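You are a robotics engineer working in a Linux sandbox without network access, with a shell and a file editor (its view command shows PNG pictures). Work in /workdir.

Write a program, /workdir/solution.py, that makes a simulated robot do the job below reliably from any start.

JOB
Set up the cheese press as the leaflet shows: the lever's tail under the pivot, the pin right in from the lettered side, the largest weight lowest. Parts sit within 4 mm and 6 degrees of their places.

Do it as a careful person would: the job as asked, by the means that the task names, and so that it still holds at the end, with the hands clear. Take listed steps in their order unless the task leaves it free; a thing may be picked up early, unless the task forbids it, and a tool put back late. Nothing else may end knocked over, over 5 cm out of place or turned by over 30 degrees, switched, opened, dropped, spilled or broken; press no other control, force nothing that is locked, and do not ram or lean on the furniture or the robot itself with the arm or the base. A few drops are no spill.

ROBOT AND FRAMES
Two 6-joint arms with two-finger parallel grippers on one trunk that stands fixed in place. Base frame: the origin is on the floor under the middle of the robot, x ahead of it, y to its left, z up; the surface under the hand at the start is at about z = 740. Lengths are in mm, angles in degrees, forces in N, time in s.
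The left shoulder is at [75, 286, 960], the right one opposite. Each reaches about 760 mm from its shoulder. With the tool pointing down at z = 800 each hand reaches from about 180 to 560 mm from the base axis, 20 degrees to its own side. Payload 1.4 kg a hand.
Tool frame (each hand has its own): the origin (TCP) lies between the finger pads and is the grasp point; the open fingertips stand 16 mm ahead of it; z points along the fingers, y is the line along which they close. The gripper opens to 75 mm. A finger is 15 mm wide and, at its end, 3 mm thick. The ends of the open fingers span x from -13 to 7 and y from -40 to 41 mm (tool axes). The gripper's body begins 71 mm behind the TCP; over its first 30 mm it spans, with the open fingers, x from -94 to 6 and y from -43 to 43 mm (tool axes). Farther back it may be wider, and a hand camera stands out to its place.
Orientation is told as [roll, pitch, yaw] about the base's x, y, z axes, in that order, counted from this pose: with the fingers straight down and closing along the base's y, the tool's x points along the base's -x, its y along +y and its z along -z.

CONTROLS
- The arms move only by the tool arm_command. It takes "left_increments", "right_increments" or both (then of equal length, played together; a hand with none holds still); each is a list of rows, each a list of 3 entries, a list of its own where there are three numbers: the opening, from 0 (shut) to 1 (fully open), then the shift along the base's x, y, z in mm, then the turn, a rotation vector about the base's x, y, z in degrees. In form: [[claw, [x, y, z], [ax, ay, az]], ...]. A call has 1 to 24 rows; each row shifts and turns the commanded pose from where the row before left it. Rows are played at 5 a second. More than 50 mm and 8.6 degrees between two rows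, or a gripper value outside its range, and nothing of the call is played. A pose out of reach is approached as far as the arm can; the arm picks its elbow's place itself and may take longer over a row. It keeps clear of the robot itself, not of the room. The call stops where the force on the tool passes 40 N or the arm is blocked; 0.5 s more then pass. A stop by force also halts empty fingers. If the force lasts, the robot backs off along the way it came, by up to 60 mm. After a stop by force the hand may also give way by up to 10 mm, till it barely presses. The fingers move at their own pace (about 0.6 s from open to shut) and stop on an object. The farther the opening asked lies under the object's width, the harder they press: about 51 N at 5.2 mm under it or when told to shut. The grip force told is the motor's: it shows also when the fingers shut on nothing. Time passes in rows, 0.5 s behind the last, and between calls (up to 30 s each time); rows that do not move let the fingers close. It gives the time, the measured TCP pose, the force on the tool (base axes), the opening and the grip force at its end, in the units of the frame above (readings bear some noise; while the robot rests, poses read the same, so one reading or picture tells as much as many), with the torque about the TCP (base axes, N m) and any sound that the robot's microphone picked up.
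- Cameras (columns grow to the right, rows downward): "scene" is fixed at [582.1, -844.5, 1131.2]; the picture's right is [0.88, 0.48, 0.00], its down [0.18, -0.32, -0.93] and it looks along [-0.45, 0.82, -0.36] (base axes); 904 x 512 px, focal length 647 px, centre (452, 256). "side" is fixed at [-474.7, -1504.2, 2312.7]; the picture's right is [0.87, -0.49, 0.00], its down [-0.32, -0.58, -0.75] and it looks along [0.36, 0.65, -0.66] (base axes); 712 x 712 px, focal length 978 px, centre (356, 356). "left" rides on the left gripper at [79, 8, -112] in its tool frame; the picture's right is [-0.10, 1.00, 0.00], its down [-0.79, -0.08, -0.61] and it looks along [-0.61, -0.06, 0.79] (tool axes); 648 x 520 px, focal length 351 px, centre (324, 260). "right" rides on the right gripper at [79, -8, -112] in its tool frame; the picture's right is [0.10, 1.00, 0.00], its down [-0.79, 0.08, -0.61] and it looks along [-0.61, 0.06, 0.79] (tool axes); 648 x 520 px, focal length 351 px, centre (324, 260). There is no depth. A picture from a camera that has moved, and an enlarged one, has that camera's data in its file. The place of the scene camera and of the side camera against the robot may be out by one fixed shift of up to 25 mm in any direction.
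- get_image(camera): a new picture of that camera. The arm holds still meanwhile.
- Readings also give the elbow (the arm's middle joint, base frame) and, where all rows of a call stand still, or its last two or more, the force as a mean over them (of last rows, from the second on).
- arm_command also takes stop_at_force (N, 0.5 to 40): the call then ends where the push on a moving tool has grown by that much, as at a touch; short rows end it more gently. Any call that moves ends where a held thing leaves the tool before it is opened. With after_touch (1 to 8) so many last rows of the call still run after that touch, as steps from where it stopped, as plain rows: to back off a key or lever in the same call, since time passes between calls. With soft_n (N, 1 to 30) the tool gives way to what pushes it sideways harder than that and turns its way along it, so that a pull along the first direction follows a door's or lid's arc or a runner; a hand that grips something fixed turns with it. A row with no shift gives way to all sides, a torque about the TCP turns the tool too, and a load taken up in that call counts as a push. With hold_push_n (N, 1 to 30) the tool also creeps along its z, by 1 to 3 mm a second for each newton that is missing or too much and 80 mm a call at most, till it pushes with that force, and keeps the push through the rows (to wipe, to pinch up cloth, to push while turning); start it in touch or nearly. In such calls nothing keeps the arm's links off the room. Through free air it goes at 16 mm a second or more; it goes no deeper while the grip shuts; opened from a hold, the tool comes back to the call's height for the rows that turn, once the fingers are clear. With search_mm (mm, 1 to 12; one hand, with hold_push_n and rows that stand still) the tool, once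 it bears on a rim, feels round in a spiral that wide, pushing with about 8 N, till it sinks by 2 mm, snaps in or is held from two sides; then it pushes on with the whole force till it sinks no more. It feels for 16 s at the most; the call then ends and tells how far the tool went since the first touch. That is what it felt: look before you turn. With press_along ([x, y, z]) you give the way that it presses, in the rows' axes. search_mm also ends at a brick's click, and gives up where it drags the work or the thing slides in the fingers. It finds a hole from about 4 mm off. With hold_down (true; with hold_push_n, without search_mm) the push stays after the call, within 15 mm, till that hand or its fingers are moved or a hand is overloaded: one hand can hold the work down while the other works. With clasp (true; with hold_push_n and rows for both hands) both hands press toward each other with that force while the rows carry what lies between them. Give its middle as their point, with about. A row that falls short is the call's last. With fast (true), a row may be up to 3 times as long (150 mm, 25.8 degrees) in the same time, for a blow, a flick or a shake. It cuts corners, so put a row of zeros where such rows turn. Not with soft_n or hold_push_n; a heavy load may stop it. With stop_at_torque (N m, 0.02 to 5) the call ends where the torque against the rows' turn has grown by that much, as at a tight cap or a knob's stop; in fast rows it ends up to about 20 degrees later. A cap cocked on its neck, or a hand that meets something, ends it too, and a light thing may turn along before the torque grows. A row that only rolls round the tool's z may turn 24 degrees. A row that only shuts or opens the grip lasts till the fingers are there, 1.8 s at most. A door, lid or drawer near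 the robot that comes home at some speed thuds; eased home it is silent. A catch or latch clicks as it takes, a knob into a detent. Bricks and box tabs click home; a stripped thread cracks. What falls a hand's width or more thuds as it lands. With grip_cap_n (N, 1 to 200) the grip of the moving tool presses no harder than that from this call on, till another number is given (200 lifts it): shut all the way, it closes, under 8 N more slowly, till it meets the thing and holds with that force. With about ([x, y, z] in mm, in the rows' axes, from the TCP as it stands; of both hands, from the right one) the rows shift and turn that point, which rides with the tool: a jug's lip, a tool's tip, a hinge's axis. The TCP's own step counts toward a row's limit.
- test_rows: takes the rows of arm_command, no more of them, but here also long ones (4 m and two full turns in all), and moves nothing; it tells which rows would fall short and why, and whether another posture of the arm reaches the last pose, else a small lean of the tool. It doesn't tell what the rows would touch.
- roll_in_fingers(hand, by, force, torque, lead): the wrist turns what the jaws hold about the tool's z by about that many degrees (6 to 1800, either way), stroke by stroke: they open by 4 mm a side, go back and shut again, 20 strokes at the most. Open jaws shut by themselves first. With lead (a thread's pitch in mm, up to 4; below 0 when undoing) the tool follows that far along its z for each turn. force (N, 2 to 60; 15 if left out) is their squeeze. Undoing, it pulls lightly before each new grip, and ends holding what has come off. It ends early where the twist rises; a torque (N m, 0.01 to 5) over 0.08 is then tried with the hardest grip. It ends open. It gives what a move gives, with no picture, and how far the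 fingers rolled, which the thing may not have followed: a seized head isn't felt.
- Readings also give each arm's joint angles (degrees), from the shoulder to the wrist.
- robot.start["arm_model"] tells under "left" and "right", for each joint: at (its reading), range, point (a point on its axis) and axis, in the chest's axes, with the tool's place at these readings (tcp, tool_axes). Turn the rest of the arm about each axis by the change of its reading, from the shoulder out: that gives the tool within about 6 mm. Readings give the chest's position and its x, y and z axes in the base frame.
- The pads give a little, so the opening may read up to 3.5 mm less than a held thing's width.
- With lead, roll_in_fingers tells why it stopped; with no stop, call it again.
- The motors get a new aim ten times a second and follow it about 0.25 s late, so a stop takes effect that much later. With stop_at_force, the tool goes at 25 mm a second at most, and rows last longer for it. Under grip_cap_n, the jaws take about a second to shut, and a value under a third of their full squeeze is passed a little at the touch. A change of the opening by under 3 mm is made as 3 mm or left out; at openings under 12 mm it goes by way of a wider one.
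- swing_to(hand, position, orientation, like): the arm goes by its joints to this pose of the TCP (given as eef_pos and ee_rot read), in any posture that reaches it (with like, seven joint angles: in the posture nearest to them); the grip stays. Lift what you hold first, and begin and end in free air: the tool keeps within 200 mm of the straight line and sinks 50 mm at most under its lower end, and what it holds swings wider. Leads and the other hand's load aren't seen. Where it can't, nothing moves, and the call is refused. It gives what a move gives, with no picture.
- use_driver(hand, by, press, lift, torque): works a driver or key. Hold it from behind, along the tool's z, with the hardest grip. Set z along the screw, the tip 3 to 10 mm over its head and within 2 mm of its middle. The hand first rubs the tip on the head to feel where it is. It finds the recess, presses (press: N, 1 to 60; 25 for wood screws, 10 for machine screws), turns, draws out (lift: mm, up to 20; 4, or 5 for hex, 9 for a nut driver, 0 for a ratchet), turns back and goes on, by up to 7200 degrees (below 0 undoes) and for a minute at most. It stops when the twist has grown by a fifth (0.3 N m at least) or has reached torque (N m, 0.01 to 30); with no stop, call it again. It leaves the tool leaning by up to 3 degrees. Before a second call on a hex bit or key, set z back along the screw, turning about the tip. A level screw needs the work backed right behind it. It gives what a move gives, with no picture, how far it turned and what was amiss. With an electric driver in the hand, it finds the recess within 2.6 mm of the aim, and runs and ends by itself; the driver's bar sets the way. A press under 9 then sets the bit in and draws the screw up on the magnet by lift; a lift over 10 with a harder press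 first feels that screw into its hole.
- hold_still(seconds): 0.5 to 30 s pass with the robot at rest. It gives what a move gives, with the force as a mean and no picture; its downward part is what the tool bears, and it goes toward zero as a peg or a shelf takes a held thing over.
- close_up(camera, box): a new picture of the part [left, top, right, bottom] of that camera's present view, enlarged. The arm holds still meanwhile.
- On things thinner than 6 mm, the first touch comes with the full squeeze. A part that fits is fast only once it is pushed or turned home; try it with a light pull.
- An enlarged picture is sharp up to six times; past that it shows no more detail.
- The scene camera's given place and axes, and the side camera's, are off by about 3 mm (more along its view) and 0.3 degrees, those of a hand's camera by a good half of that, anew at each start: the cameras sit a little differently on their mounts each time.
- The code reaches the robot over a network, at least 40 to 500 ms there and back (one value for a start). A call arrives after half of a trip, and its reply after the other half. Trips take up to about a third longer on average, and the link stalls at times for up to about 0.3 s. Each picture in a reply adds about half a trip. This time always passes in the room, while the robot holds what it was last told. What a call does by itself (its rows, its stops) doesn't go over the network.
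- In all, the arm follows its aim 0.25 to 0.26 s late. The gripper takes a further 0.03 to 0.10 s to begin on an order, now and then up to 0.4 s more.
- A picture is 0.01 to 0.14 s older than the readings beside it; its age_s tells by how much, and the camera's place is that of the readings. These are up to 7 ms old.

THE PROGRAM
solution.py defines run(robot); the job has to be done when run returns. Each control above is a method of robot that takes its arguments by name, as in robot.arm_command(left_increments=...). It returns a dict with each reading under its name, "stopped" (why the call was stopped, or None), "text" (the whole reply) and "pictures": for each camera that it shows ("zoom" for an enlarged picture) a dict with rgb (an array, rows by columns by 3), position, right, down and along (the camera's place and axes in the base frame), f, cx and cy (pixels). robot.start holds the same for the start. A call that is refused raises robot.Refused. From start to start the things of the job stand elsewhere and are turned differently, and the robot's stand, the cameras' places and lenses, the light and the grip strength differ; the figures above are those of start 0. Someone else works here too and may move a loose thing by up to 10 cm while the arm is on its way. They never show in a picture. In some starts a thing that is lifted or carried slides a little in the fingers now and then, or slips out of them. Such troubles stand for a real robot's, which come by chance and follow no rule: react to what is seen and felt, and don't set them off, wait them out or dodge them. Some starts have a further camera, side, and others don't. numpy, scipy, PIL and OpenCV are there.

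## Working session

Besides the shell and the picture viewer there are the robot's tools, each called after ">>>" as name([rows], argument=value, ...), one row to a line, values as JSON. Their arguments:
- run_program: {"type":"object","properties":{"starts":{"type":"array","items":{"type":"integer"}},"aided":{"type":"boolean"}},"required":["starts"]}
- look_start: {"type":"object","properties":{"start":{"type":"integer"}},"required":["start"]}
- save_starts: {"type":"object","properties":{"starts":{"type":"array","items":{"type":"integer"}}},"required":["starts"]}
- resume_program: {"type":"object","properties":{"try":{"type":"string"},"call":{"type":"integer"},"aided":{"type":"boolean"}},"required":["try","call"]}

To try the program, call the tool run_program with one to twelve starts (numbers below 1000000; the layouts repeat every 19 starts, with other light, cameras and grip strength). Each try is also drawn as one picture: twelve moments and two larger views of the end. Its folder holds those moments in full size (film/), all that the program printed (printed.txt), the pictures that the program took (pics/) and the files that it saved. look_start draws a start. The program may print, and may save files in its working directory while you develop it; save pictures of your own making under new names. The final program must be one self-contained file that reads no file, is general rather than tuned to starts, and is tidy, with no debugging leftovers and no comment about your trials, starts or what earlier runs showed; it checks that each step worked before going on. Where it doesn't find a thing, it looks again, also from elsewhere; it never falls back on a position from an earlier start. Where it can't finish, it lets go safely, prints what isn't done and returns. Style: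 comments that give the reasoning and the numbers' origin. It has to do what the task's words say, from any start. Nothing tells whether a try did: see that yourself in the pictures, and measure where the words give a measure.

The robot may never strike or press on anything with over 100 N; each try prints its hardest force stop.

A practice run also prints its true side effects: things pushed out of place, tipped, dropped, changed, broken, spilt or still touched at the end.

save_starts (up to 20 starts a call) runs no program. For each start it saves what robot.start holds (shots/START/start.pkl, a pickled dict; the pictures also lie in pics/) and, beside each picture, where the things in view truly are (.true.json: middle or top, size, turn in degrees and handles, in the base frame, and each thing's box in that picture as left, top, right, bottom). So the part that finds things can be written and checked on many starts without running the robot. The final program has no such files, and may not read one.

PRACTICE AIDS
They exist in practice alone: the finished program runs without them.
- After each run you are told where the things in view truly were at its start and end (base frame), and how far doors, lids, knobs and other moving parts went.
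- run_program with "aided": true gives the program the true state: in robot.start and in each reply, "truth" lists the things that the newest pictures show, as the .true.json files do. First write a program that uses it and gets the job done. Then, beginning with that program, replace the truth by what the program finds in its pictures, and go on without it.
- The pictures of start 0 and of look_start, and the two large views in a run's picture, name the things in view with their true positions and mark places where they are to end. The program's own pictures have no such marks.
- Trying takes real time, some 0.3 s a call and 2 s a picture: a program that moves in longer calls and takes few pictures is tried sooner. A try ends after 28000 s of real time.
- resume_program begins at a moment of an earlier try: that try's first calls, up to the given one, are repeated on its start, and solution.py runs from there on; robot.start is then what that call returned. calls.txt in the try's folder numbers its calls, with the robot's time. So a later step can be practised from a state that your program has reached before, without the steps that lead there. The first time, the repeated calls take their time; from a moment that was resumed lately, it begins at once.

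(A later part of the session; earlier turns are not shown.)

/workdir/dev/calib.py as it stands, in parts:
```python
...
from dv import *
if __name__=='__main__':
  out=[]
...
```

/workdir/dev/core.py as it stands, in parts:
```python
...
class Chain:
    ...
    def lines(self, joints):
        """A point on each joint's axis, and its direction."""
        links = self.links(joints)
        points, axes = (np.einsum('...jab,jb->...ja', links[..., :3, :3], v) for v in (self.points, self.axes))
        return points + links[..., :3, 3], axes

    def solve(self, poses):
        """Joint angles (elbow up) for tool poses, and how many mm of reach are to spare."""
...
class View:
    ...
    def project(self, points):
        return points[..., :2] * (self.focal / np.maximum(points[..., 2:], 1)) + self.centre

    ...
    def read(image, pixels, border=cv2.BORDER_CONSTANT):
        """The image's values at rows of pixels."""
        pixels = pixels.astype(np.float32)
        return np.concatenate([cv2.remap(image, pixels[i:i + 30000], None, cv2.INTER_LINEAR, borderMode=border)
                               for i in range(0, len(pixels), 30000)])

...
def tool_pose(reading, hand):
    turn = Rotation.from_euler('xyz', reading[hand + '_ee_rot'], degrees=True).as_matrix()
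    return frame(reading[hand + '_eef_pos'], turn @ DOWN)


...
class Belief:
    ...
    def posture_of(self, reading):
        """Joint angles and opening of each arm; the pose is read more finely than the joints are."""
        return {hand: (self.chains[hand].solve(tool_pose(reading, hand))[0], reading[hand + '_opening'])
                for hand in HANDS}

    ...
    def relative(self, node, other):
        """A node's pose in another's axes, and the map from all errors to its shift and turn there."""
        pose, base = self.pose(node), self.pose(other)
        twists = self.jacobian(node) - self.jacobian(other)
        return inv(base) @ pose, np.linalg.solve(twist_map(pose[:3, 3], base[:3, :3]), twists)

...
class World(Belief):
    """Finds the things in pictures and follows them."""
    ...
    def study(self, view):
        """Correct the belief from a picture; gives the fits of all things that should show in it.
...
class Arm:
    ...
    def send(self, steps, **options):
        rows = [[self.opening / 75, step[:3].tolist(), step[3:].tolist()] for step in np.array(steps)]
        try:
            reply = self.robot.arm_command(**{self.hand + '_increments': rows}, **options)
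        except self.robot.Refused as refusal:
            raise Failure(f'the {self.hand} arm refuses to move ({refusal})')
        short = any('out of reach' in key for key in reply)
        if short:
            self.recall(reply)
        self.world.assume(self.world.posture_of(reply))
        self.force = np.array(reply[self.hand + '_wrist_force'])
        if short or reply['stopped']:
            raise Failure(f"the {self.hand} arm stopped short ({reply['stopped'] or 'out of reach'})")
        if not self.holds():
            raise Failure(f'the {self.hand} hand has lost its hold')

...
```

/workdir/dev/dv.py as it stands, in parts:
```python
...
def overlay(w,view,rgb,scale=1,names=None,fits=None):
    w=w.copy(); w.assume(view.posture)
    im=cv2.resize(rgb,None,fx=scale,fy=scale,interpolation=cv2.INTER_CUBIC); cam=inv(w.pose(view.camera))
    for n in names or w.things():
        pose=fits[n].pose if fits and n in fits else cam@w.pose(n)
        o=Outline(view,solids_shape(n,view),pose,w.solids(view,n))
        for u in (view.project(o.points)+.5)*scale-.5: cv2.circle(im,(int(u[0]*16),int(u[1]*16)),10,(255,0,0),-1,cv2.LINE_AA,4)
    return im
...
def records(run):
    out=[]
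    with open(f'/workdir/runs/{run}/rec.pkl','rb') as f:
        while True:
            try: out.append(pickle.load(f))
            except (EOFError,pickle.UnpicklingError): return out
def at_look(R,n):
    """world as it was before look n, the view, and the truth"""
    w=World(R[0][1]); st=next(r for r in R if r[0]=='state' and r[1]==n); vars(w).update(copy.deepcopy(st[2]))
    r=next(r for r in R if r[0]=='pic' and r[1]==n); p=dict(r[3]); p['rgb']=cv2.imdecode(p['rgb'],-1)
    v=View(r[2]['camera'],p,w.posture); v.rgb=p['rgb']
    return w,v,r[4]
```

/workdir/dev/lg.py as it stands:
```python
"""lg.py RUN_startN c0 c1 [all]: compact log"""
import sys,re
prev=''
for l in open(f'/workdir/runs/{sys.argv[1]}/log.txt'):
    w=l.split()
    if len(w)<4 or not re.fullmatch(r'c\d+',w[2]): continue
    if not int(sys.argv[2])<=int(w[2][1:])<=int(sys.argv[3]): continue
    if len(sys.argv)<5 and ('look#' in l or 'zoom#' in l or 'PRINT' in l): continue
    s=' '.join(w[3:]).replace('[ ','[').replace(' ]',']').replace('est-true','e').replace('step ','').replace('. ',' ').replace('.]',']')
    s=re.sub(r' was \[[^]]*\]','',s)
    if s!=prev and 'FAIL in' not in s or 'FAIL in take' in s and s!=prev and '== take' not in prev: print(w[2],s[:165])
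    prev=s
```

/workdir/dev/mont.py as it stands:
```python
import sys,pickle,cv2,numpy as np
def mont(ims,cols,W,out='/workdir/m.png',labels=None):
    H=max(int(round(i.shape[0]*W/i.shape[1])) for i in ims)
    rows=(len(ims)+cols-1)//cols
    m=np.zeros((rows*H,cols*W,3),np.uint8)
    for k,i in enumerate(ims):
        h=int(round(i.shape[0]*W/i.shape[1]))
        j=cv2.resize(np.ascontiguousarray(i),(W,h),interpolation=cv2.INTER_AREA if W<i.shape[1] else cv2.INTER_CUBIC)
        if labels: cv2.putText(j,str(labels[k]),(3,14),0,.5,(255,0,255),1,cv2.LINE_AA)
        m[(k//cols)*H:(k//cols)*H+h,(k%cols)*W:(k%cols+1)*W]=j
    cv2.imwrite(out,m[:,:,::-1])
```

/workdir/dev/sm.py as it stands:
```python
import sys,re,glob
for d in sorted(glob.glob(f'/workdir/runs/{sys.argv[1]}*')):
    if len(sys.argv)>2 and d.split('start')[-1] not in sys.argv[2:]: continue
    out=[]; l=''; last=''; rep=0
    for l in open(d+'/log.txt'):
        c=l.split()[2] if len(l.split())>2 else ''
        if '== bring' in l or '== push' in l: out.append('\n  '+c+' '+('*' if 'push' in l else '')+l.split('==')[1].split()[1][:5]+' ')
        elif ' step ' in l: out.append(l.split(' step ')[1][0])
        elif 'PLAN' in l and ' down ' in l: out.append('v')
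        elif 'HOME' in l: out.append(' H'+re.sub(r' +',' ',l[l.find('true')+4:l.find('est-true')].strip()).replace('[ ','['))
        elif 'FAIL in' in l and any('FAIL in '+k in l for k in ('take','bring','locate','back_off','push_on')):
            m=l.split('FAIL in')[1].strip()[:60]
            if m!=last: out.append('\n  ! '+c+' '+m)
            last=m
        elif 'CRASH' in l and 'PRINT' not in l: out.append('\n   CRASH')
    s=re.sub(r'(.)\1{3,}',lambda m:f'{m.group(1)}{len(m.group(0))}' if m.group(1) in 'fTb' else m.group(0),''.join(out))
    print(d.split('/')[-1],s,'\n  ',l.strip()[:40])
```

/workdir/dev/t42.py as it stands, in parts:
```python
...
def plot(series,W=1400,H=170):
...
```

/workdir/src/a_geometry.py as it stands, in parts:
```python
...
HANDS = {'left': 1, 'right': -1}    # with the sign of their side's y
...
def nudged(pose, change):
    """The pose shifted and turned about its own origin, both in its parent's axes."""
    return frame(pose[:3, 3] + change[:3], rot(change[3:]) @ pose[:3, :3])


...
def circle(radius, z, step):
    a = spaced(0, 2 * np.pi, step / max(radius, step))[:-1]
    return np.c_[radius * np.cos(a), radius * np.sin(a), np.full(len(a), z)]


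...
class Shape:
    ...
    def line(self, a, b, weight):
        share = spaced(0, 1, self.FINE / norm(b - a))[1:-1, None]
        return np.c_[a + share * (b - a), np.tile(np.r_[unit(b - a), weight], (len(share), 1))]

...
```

```bash
cd /workdir/dev; cat dv.py | head -40; cat > cr2.py <<'E'
"""cr2.py name halfmm cols W RUN:n ... : crops round a part's origin from several runs (n<0 raw)"""
from dv import *
name=sys.argv[1].replace('_',' '); ims=[]; L=[]; RR={}
for a in sys.argv[5:]:
    run,n=a.split(':'); n=int(n)
    if run not in RR: RR={run:records(run)}
    w,v,T=at_look(RR[run],abs(n)); f=w.study(v)
    p=w.relative(name,v.camera)[0][:3,3]; h=int(min(float(sys.argv[2])*v.focal/p[2],*(v.size//2))); s=max(1,int(sys.argv[4])/(2*h))
    c=np.clip(v.project(p),h,v.size-h).astype(int)
    im=overlay(w,v,v.rgb,s) if n>0 else cv2.resize(v.rgb,None,fx=s,fy=s,interpolation=cv2.INTER_CUBIC)
    ims.append(im[int((c[1]-h)*s):int((c[1]+h)*s),int((c[0]-h)*s):int((c[0]+h)*s)]); L.append(a[-12:])
mont(ims,int(sys.argv[3]),int(sys.argv[4]),labels=L)
E
OMP_NUM_THREADS=1 python3 cr2.py pin 40 3 400 021_start10:-201 021_start10:201 021_start10:-202 021_start6:-217 021_start6:217 021_start6:-218
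```

```text
from core import *
import pickle,time,sys
from mont import mont
NAMES={'cheese press base':'base','whey pan':'pan','draining plate':'plate','cheese mold':'mold','curd follower':'follower','forked plunger':'plunger','press lever':'lever','plunger pin':'pin','large iron weight':'large weight','medium iron weight':'medium weight','small iron weight':'small weight','cheese press leaflet':'leaflet'}
def truths(truth):
    P={}
    for t in truth:
        n=NAMES.get(t['name'])
        if t['name'].endswith('parts board'): n='right board' if t['size'][2]>20 else 'left board'
        if n=='pin': P[n]=frame(t['centre'],[0,0,t['yaw']+90])@frame([-12,0,0])
        elif n=='leaflet': P[n]=frame(t['centre'],[0,0,t['yaw']+90])@frame([-96.5,0,-t['size'][2]/2])
        elif n: P[n]=frame(t['centre'],[0,0,t['yaw']])@frame([{'base':-50,'lever':-49}.get(n,0),0,-t['size'][2]/2])
    return P
def overlay(w,view,rgb,scale=1,names=None,fits=None):
    w=w.copy(); w.assume(view.posture)
    im=cv2.resize(rgb,None,fx=scale,fy=scale,interpolation=cv2.INTER_CUBIC); cam=inv(w.pose(view.camera))
    for n in names or w.things():
        pose=fits[n].pose if fits and n in fits else cam@w.pose(n)
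        o=Outline(view,solids_shape(n,view),pose,w.solids(view,n))
        for u in (view.project(o.points)+.5)*scale-.5: cv2.circle(im,(int(u[0]*16),int(u[1]*16)),10,(255,0,0),-1,cv2.LINE_AA,4)
    return im
def load(path):
    L=pickle.load(open(path,'rb')); st=L[0][1]; w=World(st); V=[]; P=truths(st['truth'])
    for e in L:
        if e[0]=='pic':
            v=View(e[1],e[3],w.posture_of(e[4])); v.rgb=e[3]['rgb']; V.append(v)
    for e in L:
        if e[0]=='pic': P.update(truths(e[5]['truth']))
    S={}
    for c in ('right','left','scene'):
        S[c]=View(c,st['pictures'][c],w.posture_of(st)); S[c].rgb=st['pictures'][c]['rgb']
    return w,V,S,P
def records(run):
    out=[]
    with open(f'/workdir/runs/{run}/rec.pkl','rb') as f:
        while True:
            try: out.append(pickle.load(f))
            except (EOFError,pickle.UnpicklingError): return out
def at_look(R,n):
    """world as it was before look n, the view, and the truth"""
```

View /workdir/dev/m.png

```text
The path /workdir/dev/m.png does not exist. Please provide a valid path.
```

```bash
cd /workdir/dev; cat mont.py; ls -la /workdir/m.png /tmp/m.png 2>/dev/null
```

```text
import sys,pickle,cv2,numpy as np
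def mont(ims,cols,W,out='/workdir/m.png',labels=None):
    H=max(int(round(i.shape[0]*W/i.shape[1])) for i in ims)
    rows=(len(ims)+cols-1)//cols
    m=np.zeros((rows*H,cols*W,3),np.uint8)
    for k,i in enumerate(ims):
        h=int(round(i.shape[0]*W/i.shape[1]))
        j=cv2.resize(np.ascontiguousarray(i),(W,h),interpolation=cv2.INTER_AREA if W<i.shape[1] else cv2.INTER_CUBIC)
        if labels: cv2.putText(j,str(labels[k]),(3,14),0,.5,(255,0,255),1,cv2.LINE_AA)
        m[(k//cols)*H:(k//cols)*H+h,(k%cols)*W:(k%cols+1)*W]=j
    cv2.imwrite(out,m[:,:,::-1])
-rw-r--r-- 1 agent agent 1173877 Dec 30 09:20 /workdir/m.png
```

View /workdir/m.png

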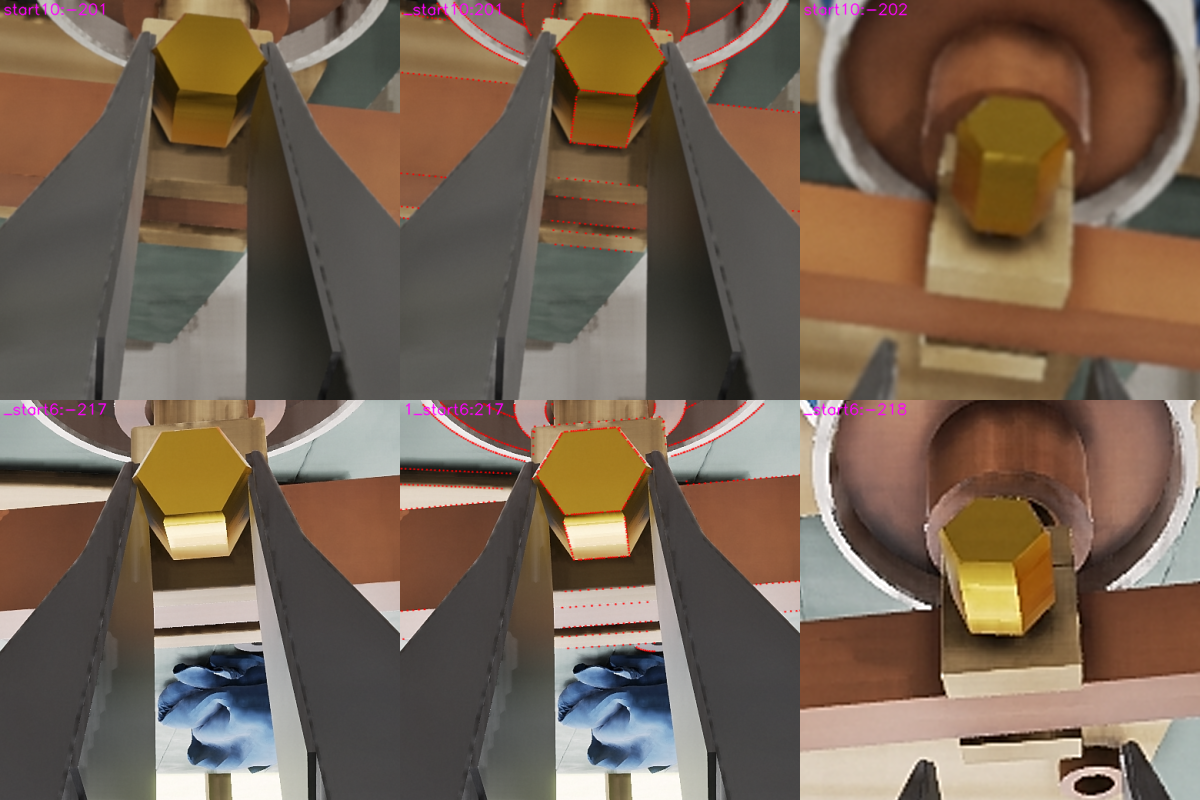

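```bash
cd /workdir; python3 dev/lg.py 021_start10 413 530 | grep -v "grip\|==\|retreat\|PLAN\|glanced" | cut -c1-135 | head -26; grep -h "fault lever" runs/021_start{3,5,6}/log.txt | awk '{$1=$2=$4=$5="";print}' | cut -c1-80 | tr '\n' ';' | cut -c1-1800
```

```text
c418 b miss [1.2 -3.3 4.3 -0.7 -0.9 -1] ex 2.0 lead [1.2 -2.7 4.3] true [-0.9 0.3 141] e [0.9 1.9 -1.6] F [5.7, -3.2, 0.2]
c421 b miss [-0.5 -1.1 1.2 -0.3 -0.2 -0.5] ex -0.2 lead [0.6 -3.4 5.4] true [0 -0.8 143] e [1 1.3 -1.2] F [-1.1, 1.5, -4.9]
c424 f miss [-0.8 -0.2 0.4 -0.3 -0.1 -0.3] ex -0.0 lead [-0.7 0.1 -0.8] true [-0.1 -0.9 144] e [1.8 0.9 -1.5] F [-1.7, 3.3, -3.3]
c427 T miss [-1.2 1 -4.1 -0.1 1.5 0.4] ex 1.7 lead [-1.2 1 -4.1] true [0.8 -2 140] e [1.3 1.4 0] F [-5.7, 3.4, -1.7]
c430 T miss [-1.6 0.9 -2.8 0 0.8 0.2] ex 0.5 lead [-2.5 1.4 -5.8] true [1.9 -1.1 139] e [0.2 0.5 0.5] F [-4.7, 2.9, 0.4]
c432 LEFT lever true [4 -0.3 137] e [0.5 -1.2 4.9]
c435 fault lever 1.58 [2.6 0.8 -0.7] [0.7 0.4 0.4]
c447 b miss [-0.3 -2 4.9 -0.6 -1.3 -0.3] ex 0.7 lead [-0.1 -1.7 4.9] true [1.1 1 140] e [1.1 0.8 -0.6] F [6.3, -2.4, -0.5]
c450 b miss [-1.3 -1 0.8 -0.2 -0 -0.2] ex 0.5 lead [-1.1 -2.4 5.7] true [0 0.1 144] e [2.1 0.8 -2] F [6.7, -2.3, -1.7]
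c453 f miss [-0.6 -0.3 0.4 -0.3 -0 0] ex -0.2 lead [-0.1 -0 -0.5] true [-1.1 -0.8 144] e [2.1 1.2 -1.6] F [5.7, -3.2, -1.2]
c456 T miss [-2.8 0.3 -5.1 -0.2 2.2 0] ex 2.7 lead [-2.7 0.2 -5.1] true [0.9 -1 141] e [2.1 0.7 -0.8] F [-4.1, 2.3, -2.2]
c459 T miss [-2.7 0.2 -3.1 -0.5 0.8 -0.1] ex 1.6 lead [-4.9 0.1 -6] true [1.9 -1.1 139] e [0.7 0.9 0.7] F [-5.3, 3.9, -0.7]
c461 LEFT lever true [4.1 -0.1 137] e [1.5 -0.6 6.2]
c464 fault lever 1.67 [2.6 1.1 -0.7] [0.4 0.5 0.5]
c478 b miss [2.1 -1.2 5.3 -0 -2 0] ex 1.3 lead [2.2 -0.6 5.4] true [-1 0.2 140] e [1 1 -0.2] F [4.5, -2.8, 0.0]
c481 b miss [0.1 -0.3 1 -0.4 -0.3 0.2] ex -0.7 lead [2.2 -0.5 6.5] true [-1.1 -0.8 144] e [1.5 1.4 -1.9] F [5.0, -1.8, -2.2]
c484 f miss [0.6 -0.3 0.8 -0.4 -0.2 0.2] ex -0.2 lead [0.5 -0.2 -0.2] true [-1.1 -0.8 144] e [1.5 1.4 -1.9] F [4.3, -2.4, -2.2]
c487 T miss [-1.5 0.5 -5 -0.4 1.8 0.1] ex 2.6 lead [-1.7 0.4 -5] true [0.8 -2 141] e [1.1 1.7 -0.5] F [-5.2, 4.3, -2.5]
c490 T miss [-0.5 0.3 -3.1 -0.1 0.5 0] ex 0.7 lead [-2 0.5 -6] true [0.9 -1 139] e [0.5 0.7 1.1] F [-4.8, 3.8, -1.6]
c492 LEFT lever true [3.1 -0 137] e [-0.6 -0.3 6]
c495 fault lever 1.44 [1.8 1.7 -0.7] [0.2 0.4 0.5]
c507 b miss [1.6 -0.7 4.9 0.2 -1.9 0.2] ex 0.8 lead [1.6 -0.2 5] true [-1 0.2 141] e [1.5 0.8 -1] F [5.9, -2.9, -0.2]
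c510 b miss [-0.4 -0.3 0.6 0.2 -0.5 0.5] ex -0.4 lead [1.2 -0.3 5.6] true [-2.1 -0.7 145] e [2.8 1.6 -2.2] F [4.2, -3.5, -2.4]
c513 f miss [-0.4 0.1 0.2 0 -0.5 0.5] ex -0.4 lead [-0.3 0.1 -0.4] true [-2.1 -0.7 145] e [2.8 1.3 -1.9] F [3.4, -2.2, -2.2]
c516 T miss [-1.1 0.7 -5.1 -0.4 2.1 0.4] ex 2.7 lead [-1.1 0.6 -5.1] true [-0.2 -1.9 141] e [1.4 1.8 -0.7] F [-5.6, 2.8, -1.8]
c519 T miss [-1.7 0.1 -3.1 0.3 0.6 0.1] ex 0.7 lead [-2.5 0.4 -6.1] true [0.9 -1 140] e [0.6 0.9 0.1] F [-5.2, 3.5, -1.7]
  c395   1.08 [ 1.1 1.4 -1.1] [-0.2 0.6 0.2];  c395   1.08 [ 1.1 1.4 -1.1] [-0.2 0.6 0.2];  c481   5.02 [ 0.6 9. -1.2] [-0.2 0.5 3.3];  c481   5.02 [ 0.6 9. -1.2] [-0.2 0.5 3.3];  c541   1.87 [ 2.2 2.4 -0.9] [0.2 0.6 0.8];  c588   1.43 [ 1.5 2. -1.1] [0.2 0.5 0.4];  c726   1.83 [ 1.9 2.2 -2.3] [-0.2 1.1 1. ];  c726   1.83 [ 1.9 2.2 -2.3] [-0.2 1.1 1. ];  c767   1.56 [-1.4 2.1 -2. ] [-0.1 1.1 0.9];  c804   1.57 [-1.7 1.9 -1.9] [-0.5 0.9 0.4];  c839   1.41 [-1.2 1.9 -1.8] [-0.3 0.9 0.6];  c879   1.72 [-1.2 2.7 -1.6] [-0.5 0.9 1. ];  c911   1.59 [-0.9 2.6 -1.5] [-0.6 0.9 1.2];  c955   1.99 [-0.5 3.4 -1.6] [-0.5 0.9 1.4];  c987   1.46 [-0.8 2.3 -1.7] [-0.1 0.9 0.9];  c434   4.97 [ 0.3 8.9 -0.7] [0. 0.4 3.3];  c434   4.97 [ 0.3 8.9 -0.7] [0. 0.4 3.3];  c487   3.39 [ 2.9 5.3 -1. ] [0.1 0.4 2. ];  c517   3.21 [ 1.4 5.5 -1.1] [0. 0.4 2. ];  c547   3.34 [ 1.6 5.7 -1.1] [-0. 0.4 2. ];  c577   3.44 [ 1.7 5.9 -1.2] [0. 0.4 2. ];  c607   3.46 [ 1.7 5.9 -1.2] [0. 0.4 2. ];  c637   3.40 [ 1.9 5.7 -1.2] [0. 0.4 2. ];  c681   3.44 [ 5.5 2. -0.9] [0.3 0.4 0.8];  c713   0.94 [ 1.5 0.3 -0.8] [ 0.7 0.4 -0.1];  c948   4.20 [ 1.2 7.3 -2.1] [-0.3 1. 2.7];  c330   0.83 [ 0.4 -1.3 -1. ] [ 0. 0.6 -0.5];  c330   0.83 [ 0.4 -1.3 -1. ] [ 0. 0.6 -0.5];  c358   0.82 [ 0.4 -1.3 -0.9] [ 0. 0.5 -0.5];  c445   4.39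 [ 0.5 7.9 -1. ] [0.7 0.5 2.9];  c445   4.39 [ 0.5 7.9 -1. ] [0.7 0.5 2.9];  c497   1.05 [ 1.1 1.4 -1. ] [1. 0.5 0.4];  c579   3.96 [ 0.7 7.1 -1.2] [0.3 0.5 2.7];  c579   3.96 [ 0.7 7.1 -1.2] [0.3 0.5 2.7];  c604   1.15 [ 1.7 0.9 -1.1] [0.5 0.5 0.1];  c628   1.08 [ 1.5 0.9 -1. ] [0.6 0.5 0.3];  c678   1.00 [ 0.2 1.5 -1.7] [0.4 0.9 0.4];  c727   0.83 [ 0.5 0.4 -2.3] [0.4 1.1 0.1];  c771   0.84 [-0.1 0.6 -2.3] [0.4 1. 0.1];  c774   0.82 [ 0. 0.5 -2.3] [0.4 1. 0.1];
```

```bash
cd /workdir/dev; cat > fr.py <<'E'
from dv import *
np.set_printoptions(suppress=True,precision=2,linewidth=200)
import matplotlib; matplotlib.use('Agg'); import matplotlib.pyplot as plt
def series(run):
    R=records(run); st=R[0][1]; w=World(st); out={h:[] for h in HANDS}; cmd={h:tool_pose(st,h) for h in HANDS}; n=0
    for r in R:
        if r[0] in('call','pic'): n+=1
        if r[0]!='call' or r[1]!='arm_command': continue
        h=[k for k in r[2] if 'incr' in k][0].split('_')[0]; rep=r[3]
        for row in r[2][h+'_increments']: cmd[h]=nudged(cmd[h],np.r_[row[1],row[2]])
        if rep['stopped']: cmd[h]=tool_pose(rep,h)
        ch=w.chains[h]; T=tool_pose(rep,h); q=ch.solve(T)[0]; qc=ch.solve(cmd[h])[0]; P,A=ch.lines(q)
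        tau=(np.cross(A,(T[:3,3]-P)/1000)@np.array(rep[h+'_wrist_force']))+A@np.array(rep[h+'_torque'])
        out[h].append(np.r_[n,q,qc-q,tau,rep[h+'_opening']])
    return {h:np.array(v) for h,v in out.items()}
if __name__=='__main__':
    fig,ax=plt.subplots(2,6,figsize=(14,5))
    for k,run in enumerate(sys.argv[1:3]):
        S=series(run)
        for h,c in (('left','r'),('right','b')):
            s=S[h]
            for j in range(6): ax[k,j].plot(s[:,7+j],s[:,13+j],c+'.',ms=2); ax[k,j].set_title(f'{run[-7:]} j{j}',fontsize=8); ax[k,j].grid(True)
    plt.tight_layout(); plt.savefig('/workdir/m.png',dpi=90)
E
OMP_NUM_THREADS=1 python3 fr.py 021_start10 021_start6 && echo ok
```

```text
Traceback (most recent call last):
  File "/workdir/dev/fr.py", line 3, in <module>
    import matplotlib; matplotlib.use('Agg'); import matplotlib.pyplot as plt
    ^^^^^^^^^^^^^^^^^
ModuleNotFoundError: No module named 'matplotlib'
```

```bash
cd /workdir/dev; cat > pl.py <<'E'
import numpy as np,cv2
def panel(sets,title='',W=220,H=200,lim=None):
    im=np.full((H,W,3),255,np.uint8); xs=np.concatenate([s[0] for s in sets]); ys=np.concatenate([s[1] for s in sets])
    x0,x1,y0,y1=lim or (*np.percentile(xs,[.3,99.7]),*np.percentile(ys,[.3,99.7])); f=lambda x,y:(int(8+(x-x0)/(x1-x0+1e-9)*(W-16)),int(H-16-(y-y0)/(y1-y0+1e-9)*(H-34)))
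    cv2.line(im,f(x0,0),f(x1,0),(200,200,200)); cv2.line(im,f(0,y0),f(0,y1),(200,200,200))
    for x,y,c in sets:
        for a,b in zip(x,y): cv2.circle(im,f(a,b),1,c,-1)
    cv2.putText(im,f'{title} y {y0:.2f}..{y1:.2f}',(2,11),0,.38,(0,0,0),1,cv2.LINE_AA); cv2.putText(im,f'x {x0:.2f}..{x1:.2f}',(2,H-3),0,.38,(0,0,0),1,cv2.LINE_AA)
    return im
def show(ps,cols): cv2.imwrite('/workdir/m.png',np.vstack([np.hstack(ps[i:i+cols]) for i in range(0,len(ps),cols)])[:,:,::-1])
E
python3 - <<'E'
s=open('fr.py').read()
s=s.replace("import matplotlib; matplotlib.use('Agg'); import matplotlib.pyplot as plt","from pl import *")
s=s[:s.index("    fig,ax")]+'''    ps=[]
    for run in sys.argv[1:]:
        S=series(run)
        for j in range(6): ps.append(panel([(S[h][:,7+j],S[h][:,13+j],c) for h,c in (('left',(220,0,0)),('right',(0,0,220)))],f'j{j}'))
    show(ps,6)
'''
open('fr.py','w').write(s)
E
OMP_NUM_THREADS=1 python3 fr.py 021_start10 021_start6 && echo ok
```

```text
ok
```

View /workdir/m.png

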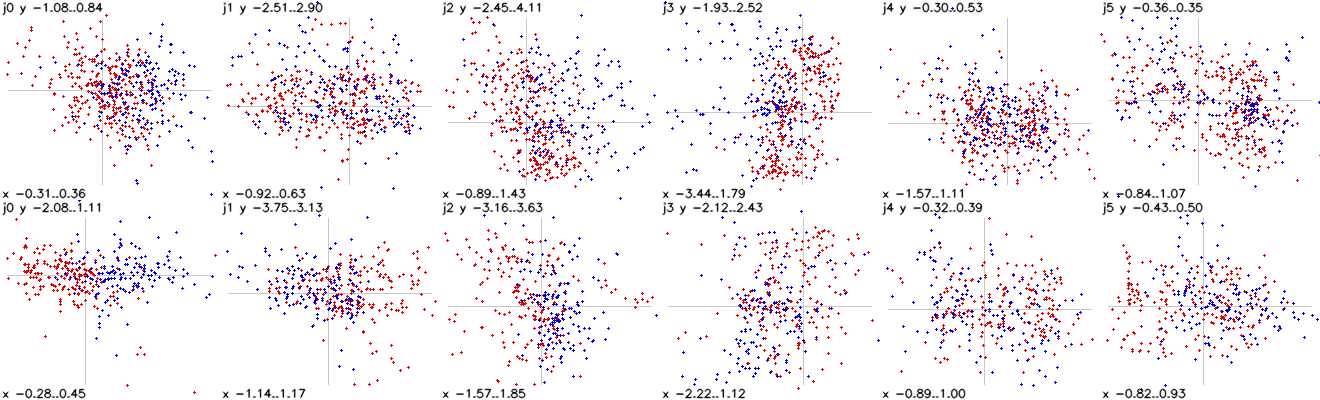

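```bash
cd /workdir; python3 dev/lg.py 021_start11 380 425 | grep -v "retreat" | cut -c1-140 | head -16; echo; python3 dev/sm.py 021 0 2 | cut -c1-130 | head -40
```

```text
c380 f miss [-1.2 -1.1 -0.2 -0.3 0.6 -0.3] ex 0.4 lead [8.7 0.8 -1.5] true [-1.9 1.2 144] e [3.8 -0.4 -1.7] F [-6.6, -3.6, -1.0]
c383 T miss [-1 -0.5 -1.7 0.5 0.1 -0.3] ex -0.1 lead [0.6 0.2 -1.7] true [-1 0.2 138] e [1.7 -0.2 1.4] F [-0.7, 2.0, 7.7]
c384 grip 28 -> 28.3
c384 LEFT lever true [1 -0.9 137] e [-0.3 0.9 2.4]
c387 glanced true [1 -0.9 137] e [-0.6 0.4 1.4]
c387 HOME lever true [1 -0.9 137] e [-0.6 0.4 1.4] turn [0.2 0.6 0.2]
c387 fault plunger 2.68 [-5.1 -0.8 -0.1] [0.4 0.2 -0.7]
c387 == take plunger
c387 PLAN plunger right cost 0.1 home pad [0 0 56.2] lean 12
c397 grip 0 -> 33.2
c397 == push plunger 6
c402 b miss [-1.1 -0.2 5.4 -0.7 1.8 0.5] ex -0.5 lead [1.6 0.4 5.4] true [-2.1 -1.2 93] e [0.1 0.4 2] F [5.0, 4.4, -2.1]
c405 b miss [-5.6 -0.6 -1.3 -0 5 -0.4] ex 2.5 lead [7.2 1.2 4.1] true [-0 -0.3 99] e [3.6 0 2.7] F [5.7, 2.8, -2.3]
c408 T miss [-6.6 0.2 -1 0.5 3 -1] ex 2.6 lead [6.1 0 -1] true [2 -0.3 98] e [3.7 -0.2 3.4] F [7.0, 2.2, -1.8]
c411 T miss [-5.6 0.1 -0.2 -0.1 1.3 -0.7] ex 1.6 lead [11.2 0.2 -1.2] true [3 -0.4 98] e [2.6 0.1 2.5] F [5.3, 3.5, -1.5]
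c414 T miss [-4.4 0 0 -0 0.5 -0.7] ex 0.4 lead [15.1 0.3 -1.3] true [2 -0.3 98] e [2.6 0.3 2.4] F [-1.8, -1.4, -2.5]

021_start0 
  c40 pan 
  ! c40 bring the right arm has no clear way
  c42 pan 
  c44 pan vfT
  c65 pan 
  c69 pan 
  c71 pan vfT
  c90 pan 
  ! c93 bring the right arm stopped short (stopped in row 9 (right h
  c104 pan fffTT H[1. 0.6 22. ]
  c136 plate f4TT H[2. 0.5 26. ]
  c169 mold f4T4 H[-1.9 2.7 31. ]
  c206 follo f5T4
  c242 *follo bbTTT H[1. 0.6 76. ]
  c270 plung f6T4
  c322 *plung bbTT H[0.9 -0.4 88. ]
  c353 lever vfT
  ! c374 back_off the left arm stopped short (stopped in row 10 (leftv
  c388 lever vfT
  c421 lever fffTTbbbf4TTbbbffTTTf10TTTbbbf22bf10T5f5
  ! c684 bring the lever does not go inb7
  ! c707 back_off the lever sticks
  ! c712 take the plunger is not where it was
  ! c730 take no hand can reach the plunger and bring it on 
   5155 2437.2 c937 END
021_start2 
  c35 pan f5TTT H[1. -0.3 22. ]
  ! c74 back_off the left arm stopped short (stopped in row 10 (left
  c87 plate f7TTT H[2. 1.7 26. ]
  c131 mold f8T4 H[-0.9 2.8 31. ]
  c178 follo f5T4 H[-1. 1.8 76. ]
  c217 plung f8T4
  ! c274 take the plunger is not where it was 
   2839 1427.6 c490 END
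```

```bash
cd /workdir; python3 dev/lg.py 021_start11 325 378 | grep -v "retreat" | sed 's/ F .*//' | cut -c1-112; grep -h "fault plung" runs/021_start{11,0,2}/log.txt | awk '{$1=$2=$4=$5="";print}' | uniq -f1 | head -8;  python3 dev/lg.py 021_start2 255 280 | cut -c1-125 | head -14
```

```text
c326 b miss [1.6 -0.6 -1.1 0.4 -0.3 -0.1] ex -1.3 lead [-1.3 0 -1] true [28.2 -0.5 170] e [0.3 -0.2 1.4]
c329 f miss [1.1 0.7 -1 0.4 -0.2 -0.5] ex -1.1 lead [-0.6 -1.1 -1] true [29.1 -1.5 170] e [0.2 -0.9 1.4]
c330 glanced true [29.1 -1.5 170] e [0.2 -0.9 0.9]
c333 f miss [-0.8 0.4 1.3 -0 0.6 1] ex -0.4 lead [1.2 -0.1 1.3] true [31.3 -0.3 166] e [0.7 -0.5 0.3]
c336 T miss [-2.8 -0.8 -0.5 -0.1 0.7 0.3] ex -1.2 lead [2.4 1.2 -0.5] true [33.5 0.8 159] e [0.2 0.1 0.6]
c339 T miss [-0.6 0.2 0.9 0.1 0.3 0.1] ex -2.1 lead [2.5 1 0.4] true [30.5 -0.1 152] e [0.1 0.5 1]
c342 T miss [-0.2 0.6 -0.2 0 0.7 0.1] ex -1.8 lead [2.6 0.5 0.2] true [29.5 -0.1 149] e [0.7 0.2 0.3]
c345 f miss [3.8 1.4 -3.2 -0.4 -1.8 -0.9] ex 0.1 lead [-0.2 -0.7 -2.3] true [25.9 -3.9 152] e [3.9 0.6 -2.9]
c348 f miss [3.5 1.3 -1.4 -0 -0.4 -0.2] ex -0.7 lead [-0 -1.7 -3.2] true [25.9 -4 154] e [4.4 -0.5 -4.3]
c349 glanced true [25.9 -4 154] e [4 -0.5 -4.8]
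c352 f miss [0.9 -0.3 0.5 -0.1 -0 -0.2] ex -0.6 lead [-0.4 0.6 1] true [24.8 -4.1 153] e [4.7 -0.8 -5.2]
c355 T miss [0.6 0.6 -1.4 0.1 -0.1 0.4] ex -2.0 lead [-0.8 -0.7 -1.5] true [16.8 -5.8 154] e [4.4 -0.4 -5.3]
c358 T miss [-1.4 -0.3 1.4 0.1 0.5 0.4] ex -1.0 lead [0.8 -0.2 0.1] true [12.8 -4.7 152] e [4.4 -0.5 -5.6]
c361 T miss [0.2 -0.3 -0 0.2 0.1 0.5] ex -2.0 lead [0.5 -0 -0.3] true [4.8 -4.4 151] e [4.4 -0.5 -4.8]
c364 T miss [-0.4 0.2 -0.5 0.3 0.1 0.5] ex -1.9 lead [0.8 -0.3 -0.8] true [-1.2 -5.2 150] e [4.6 0.1 -4.1]
c365 glanced true [-1.2 -5.2 151] e [5.3 -0 -5.4]
c368 f miss [-3 2.1 1.1 0.3 1.5 0.3] ex 2.2 lead [3.8 -1.8 0.1] true [-0 -1 143] e [4 -0.8 -3]
c371 f miss [-2.8 0.4 2.1 0.4 0.9 -0.3] ex 2.0 lead [6.2 -1.8 1] true [0 0.2 142] e [3.6 -1 -2.3]
c374 f miss [-1.5 -1 1.6 0.1 0.3 -0.3] ex 0.7 lead [7.2 -0.8 0.4] true [-1.9 1.2 143] e [4.1 -0.7 -2.1]
c377 f miss [-1.3 -1.1 0.9 -0.1 0.3 -0.3] ex 0.5 lead [8 0.1 -0.4] true [-1.9 1.2 143] e [3.8 -0.5 -1.5]
  c387   2.68 [-5.1 -0.8 -0.1] [ 0.4 0.2 -0.7]
  c313   1.01 [-1.3 2.2 0.2] [0. 0.1 0.2]
  c710   2.99 [-5.3 -3.4 0.3] [-0.6 1.3 1.7]
  c265   1.26 [-0.1 3.8 0. ] [ 0.1 0.2 -0.3]
c257 T miss [-0.1 -1.2 -2 -0 -0.5 0] ex -0.4 lead [-2.8 0.3 -2.2] true [1 0.7 95] e [-0.2 0.5 1] F [5.9, 2.2, 0.7]
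c260 T miss [-0.4 -0.9 -0.7 -0.2 -0.5 0.1] ex -0.4 lead [-3.4 0.5 -2.9] true [1 0.7 88] e [-0.5 0.5 0.4] F [4.2, 1.4, 1.5]
c262 grip 46 -> 45.5
c262 LEFT plunger true [-0.9 3.8 88] e [0.9 0.7 4.7]
c265 glanced true [-0.9 3.8 88] e [1.2 0.1 0.8]
c265 fault plunger 1.26 [-0.1 3.8 0] [0.1 0.2 -0.3]
c265 == take plunger
c265 PLAN plunger left cost 1.2 home pad [-0 0 58] lean 43
c274 wide plunger 6.0 False
c274 FAIL in take the plunger is not where it was
c275 == locate plunger
c276 find plunger False [508 0 828]
```

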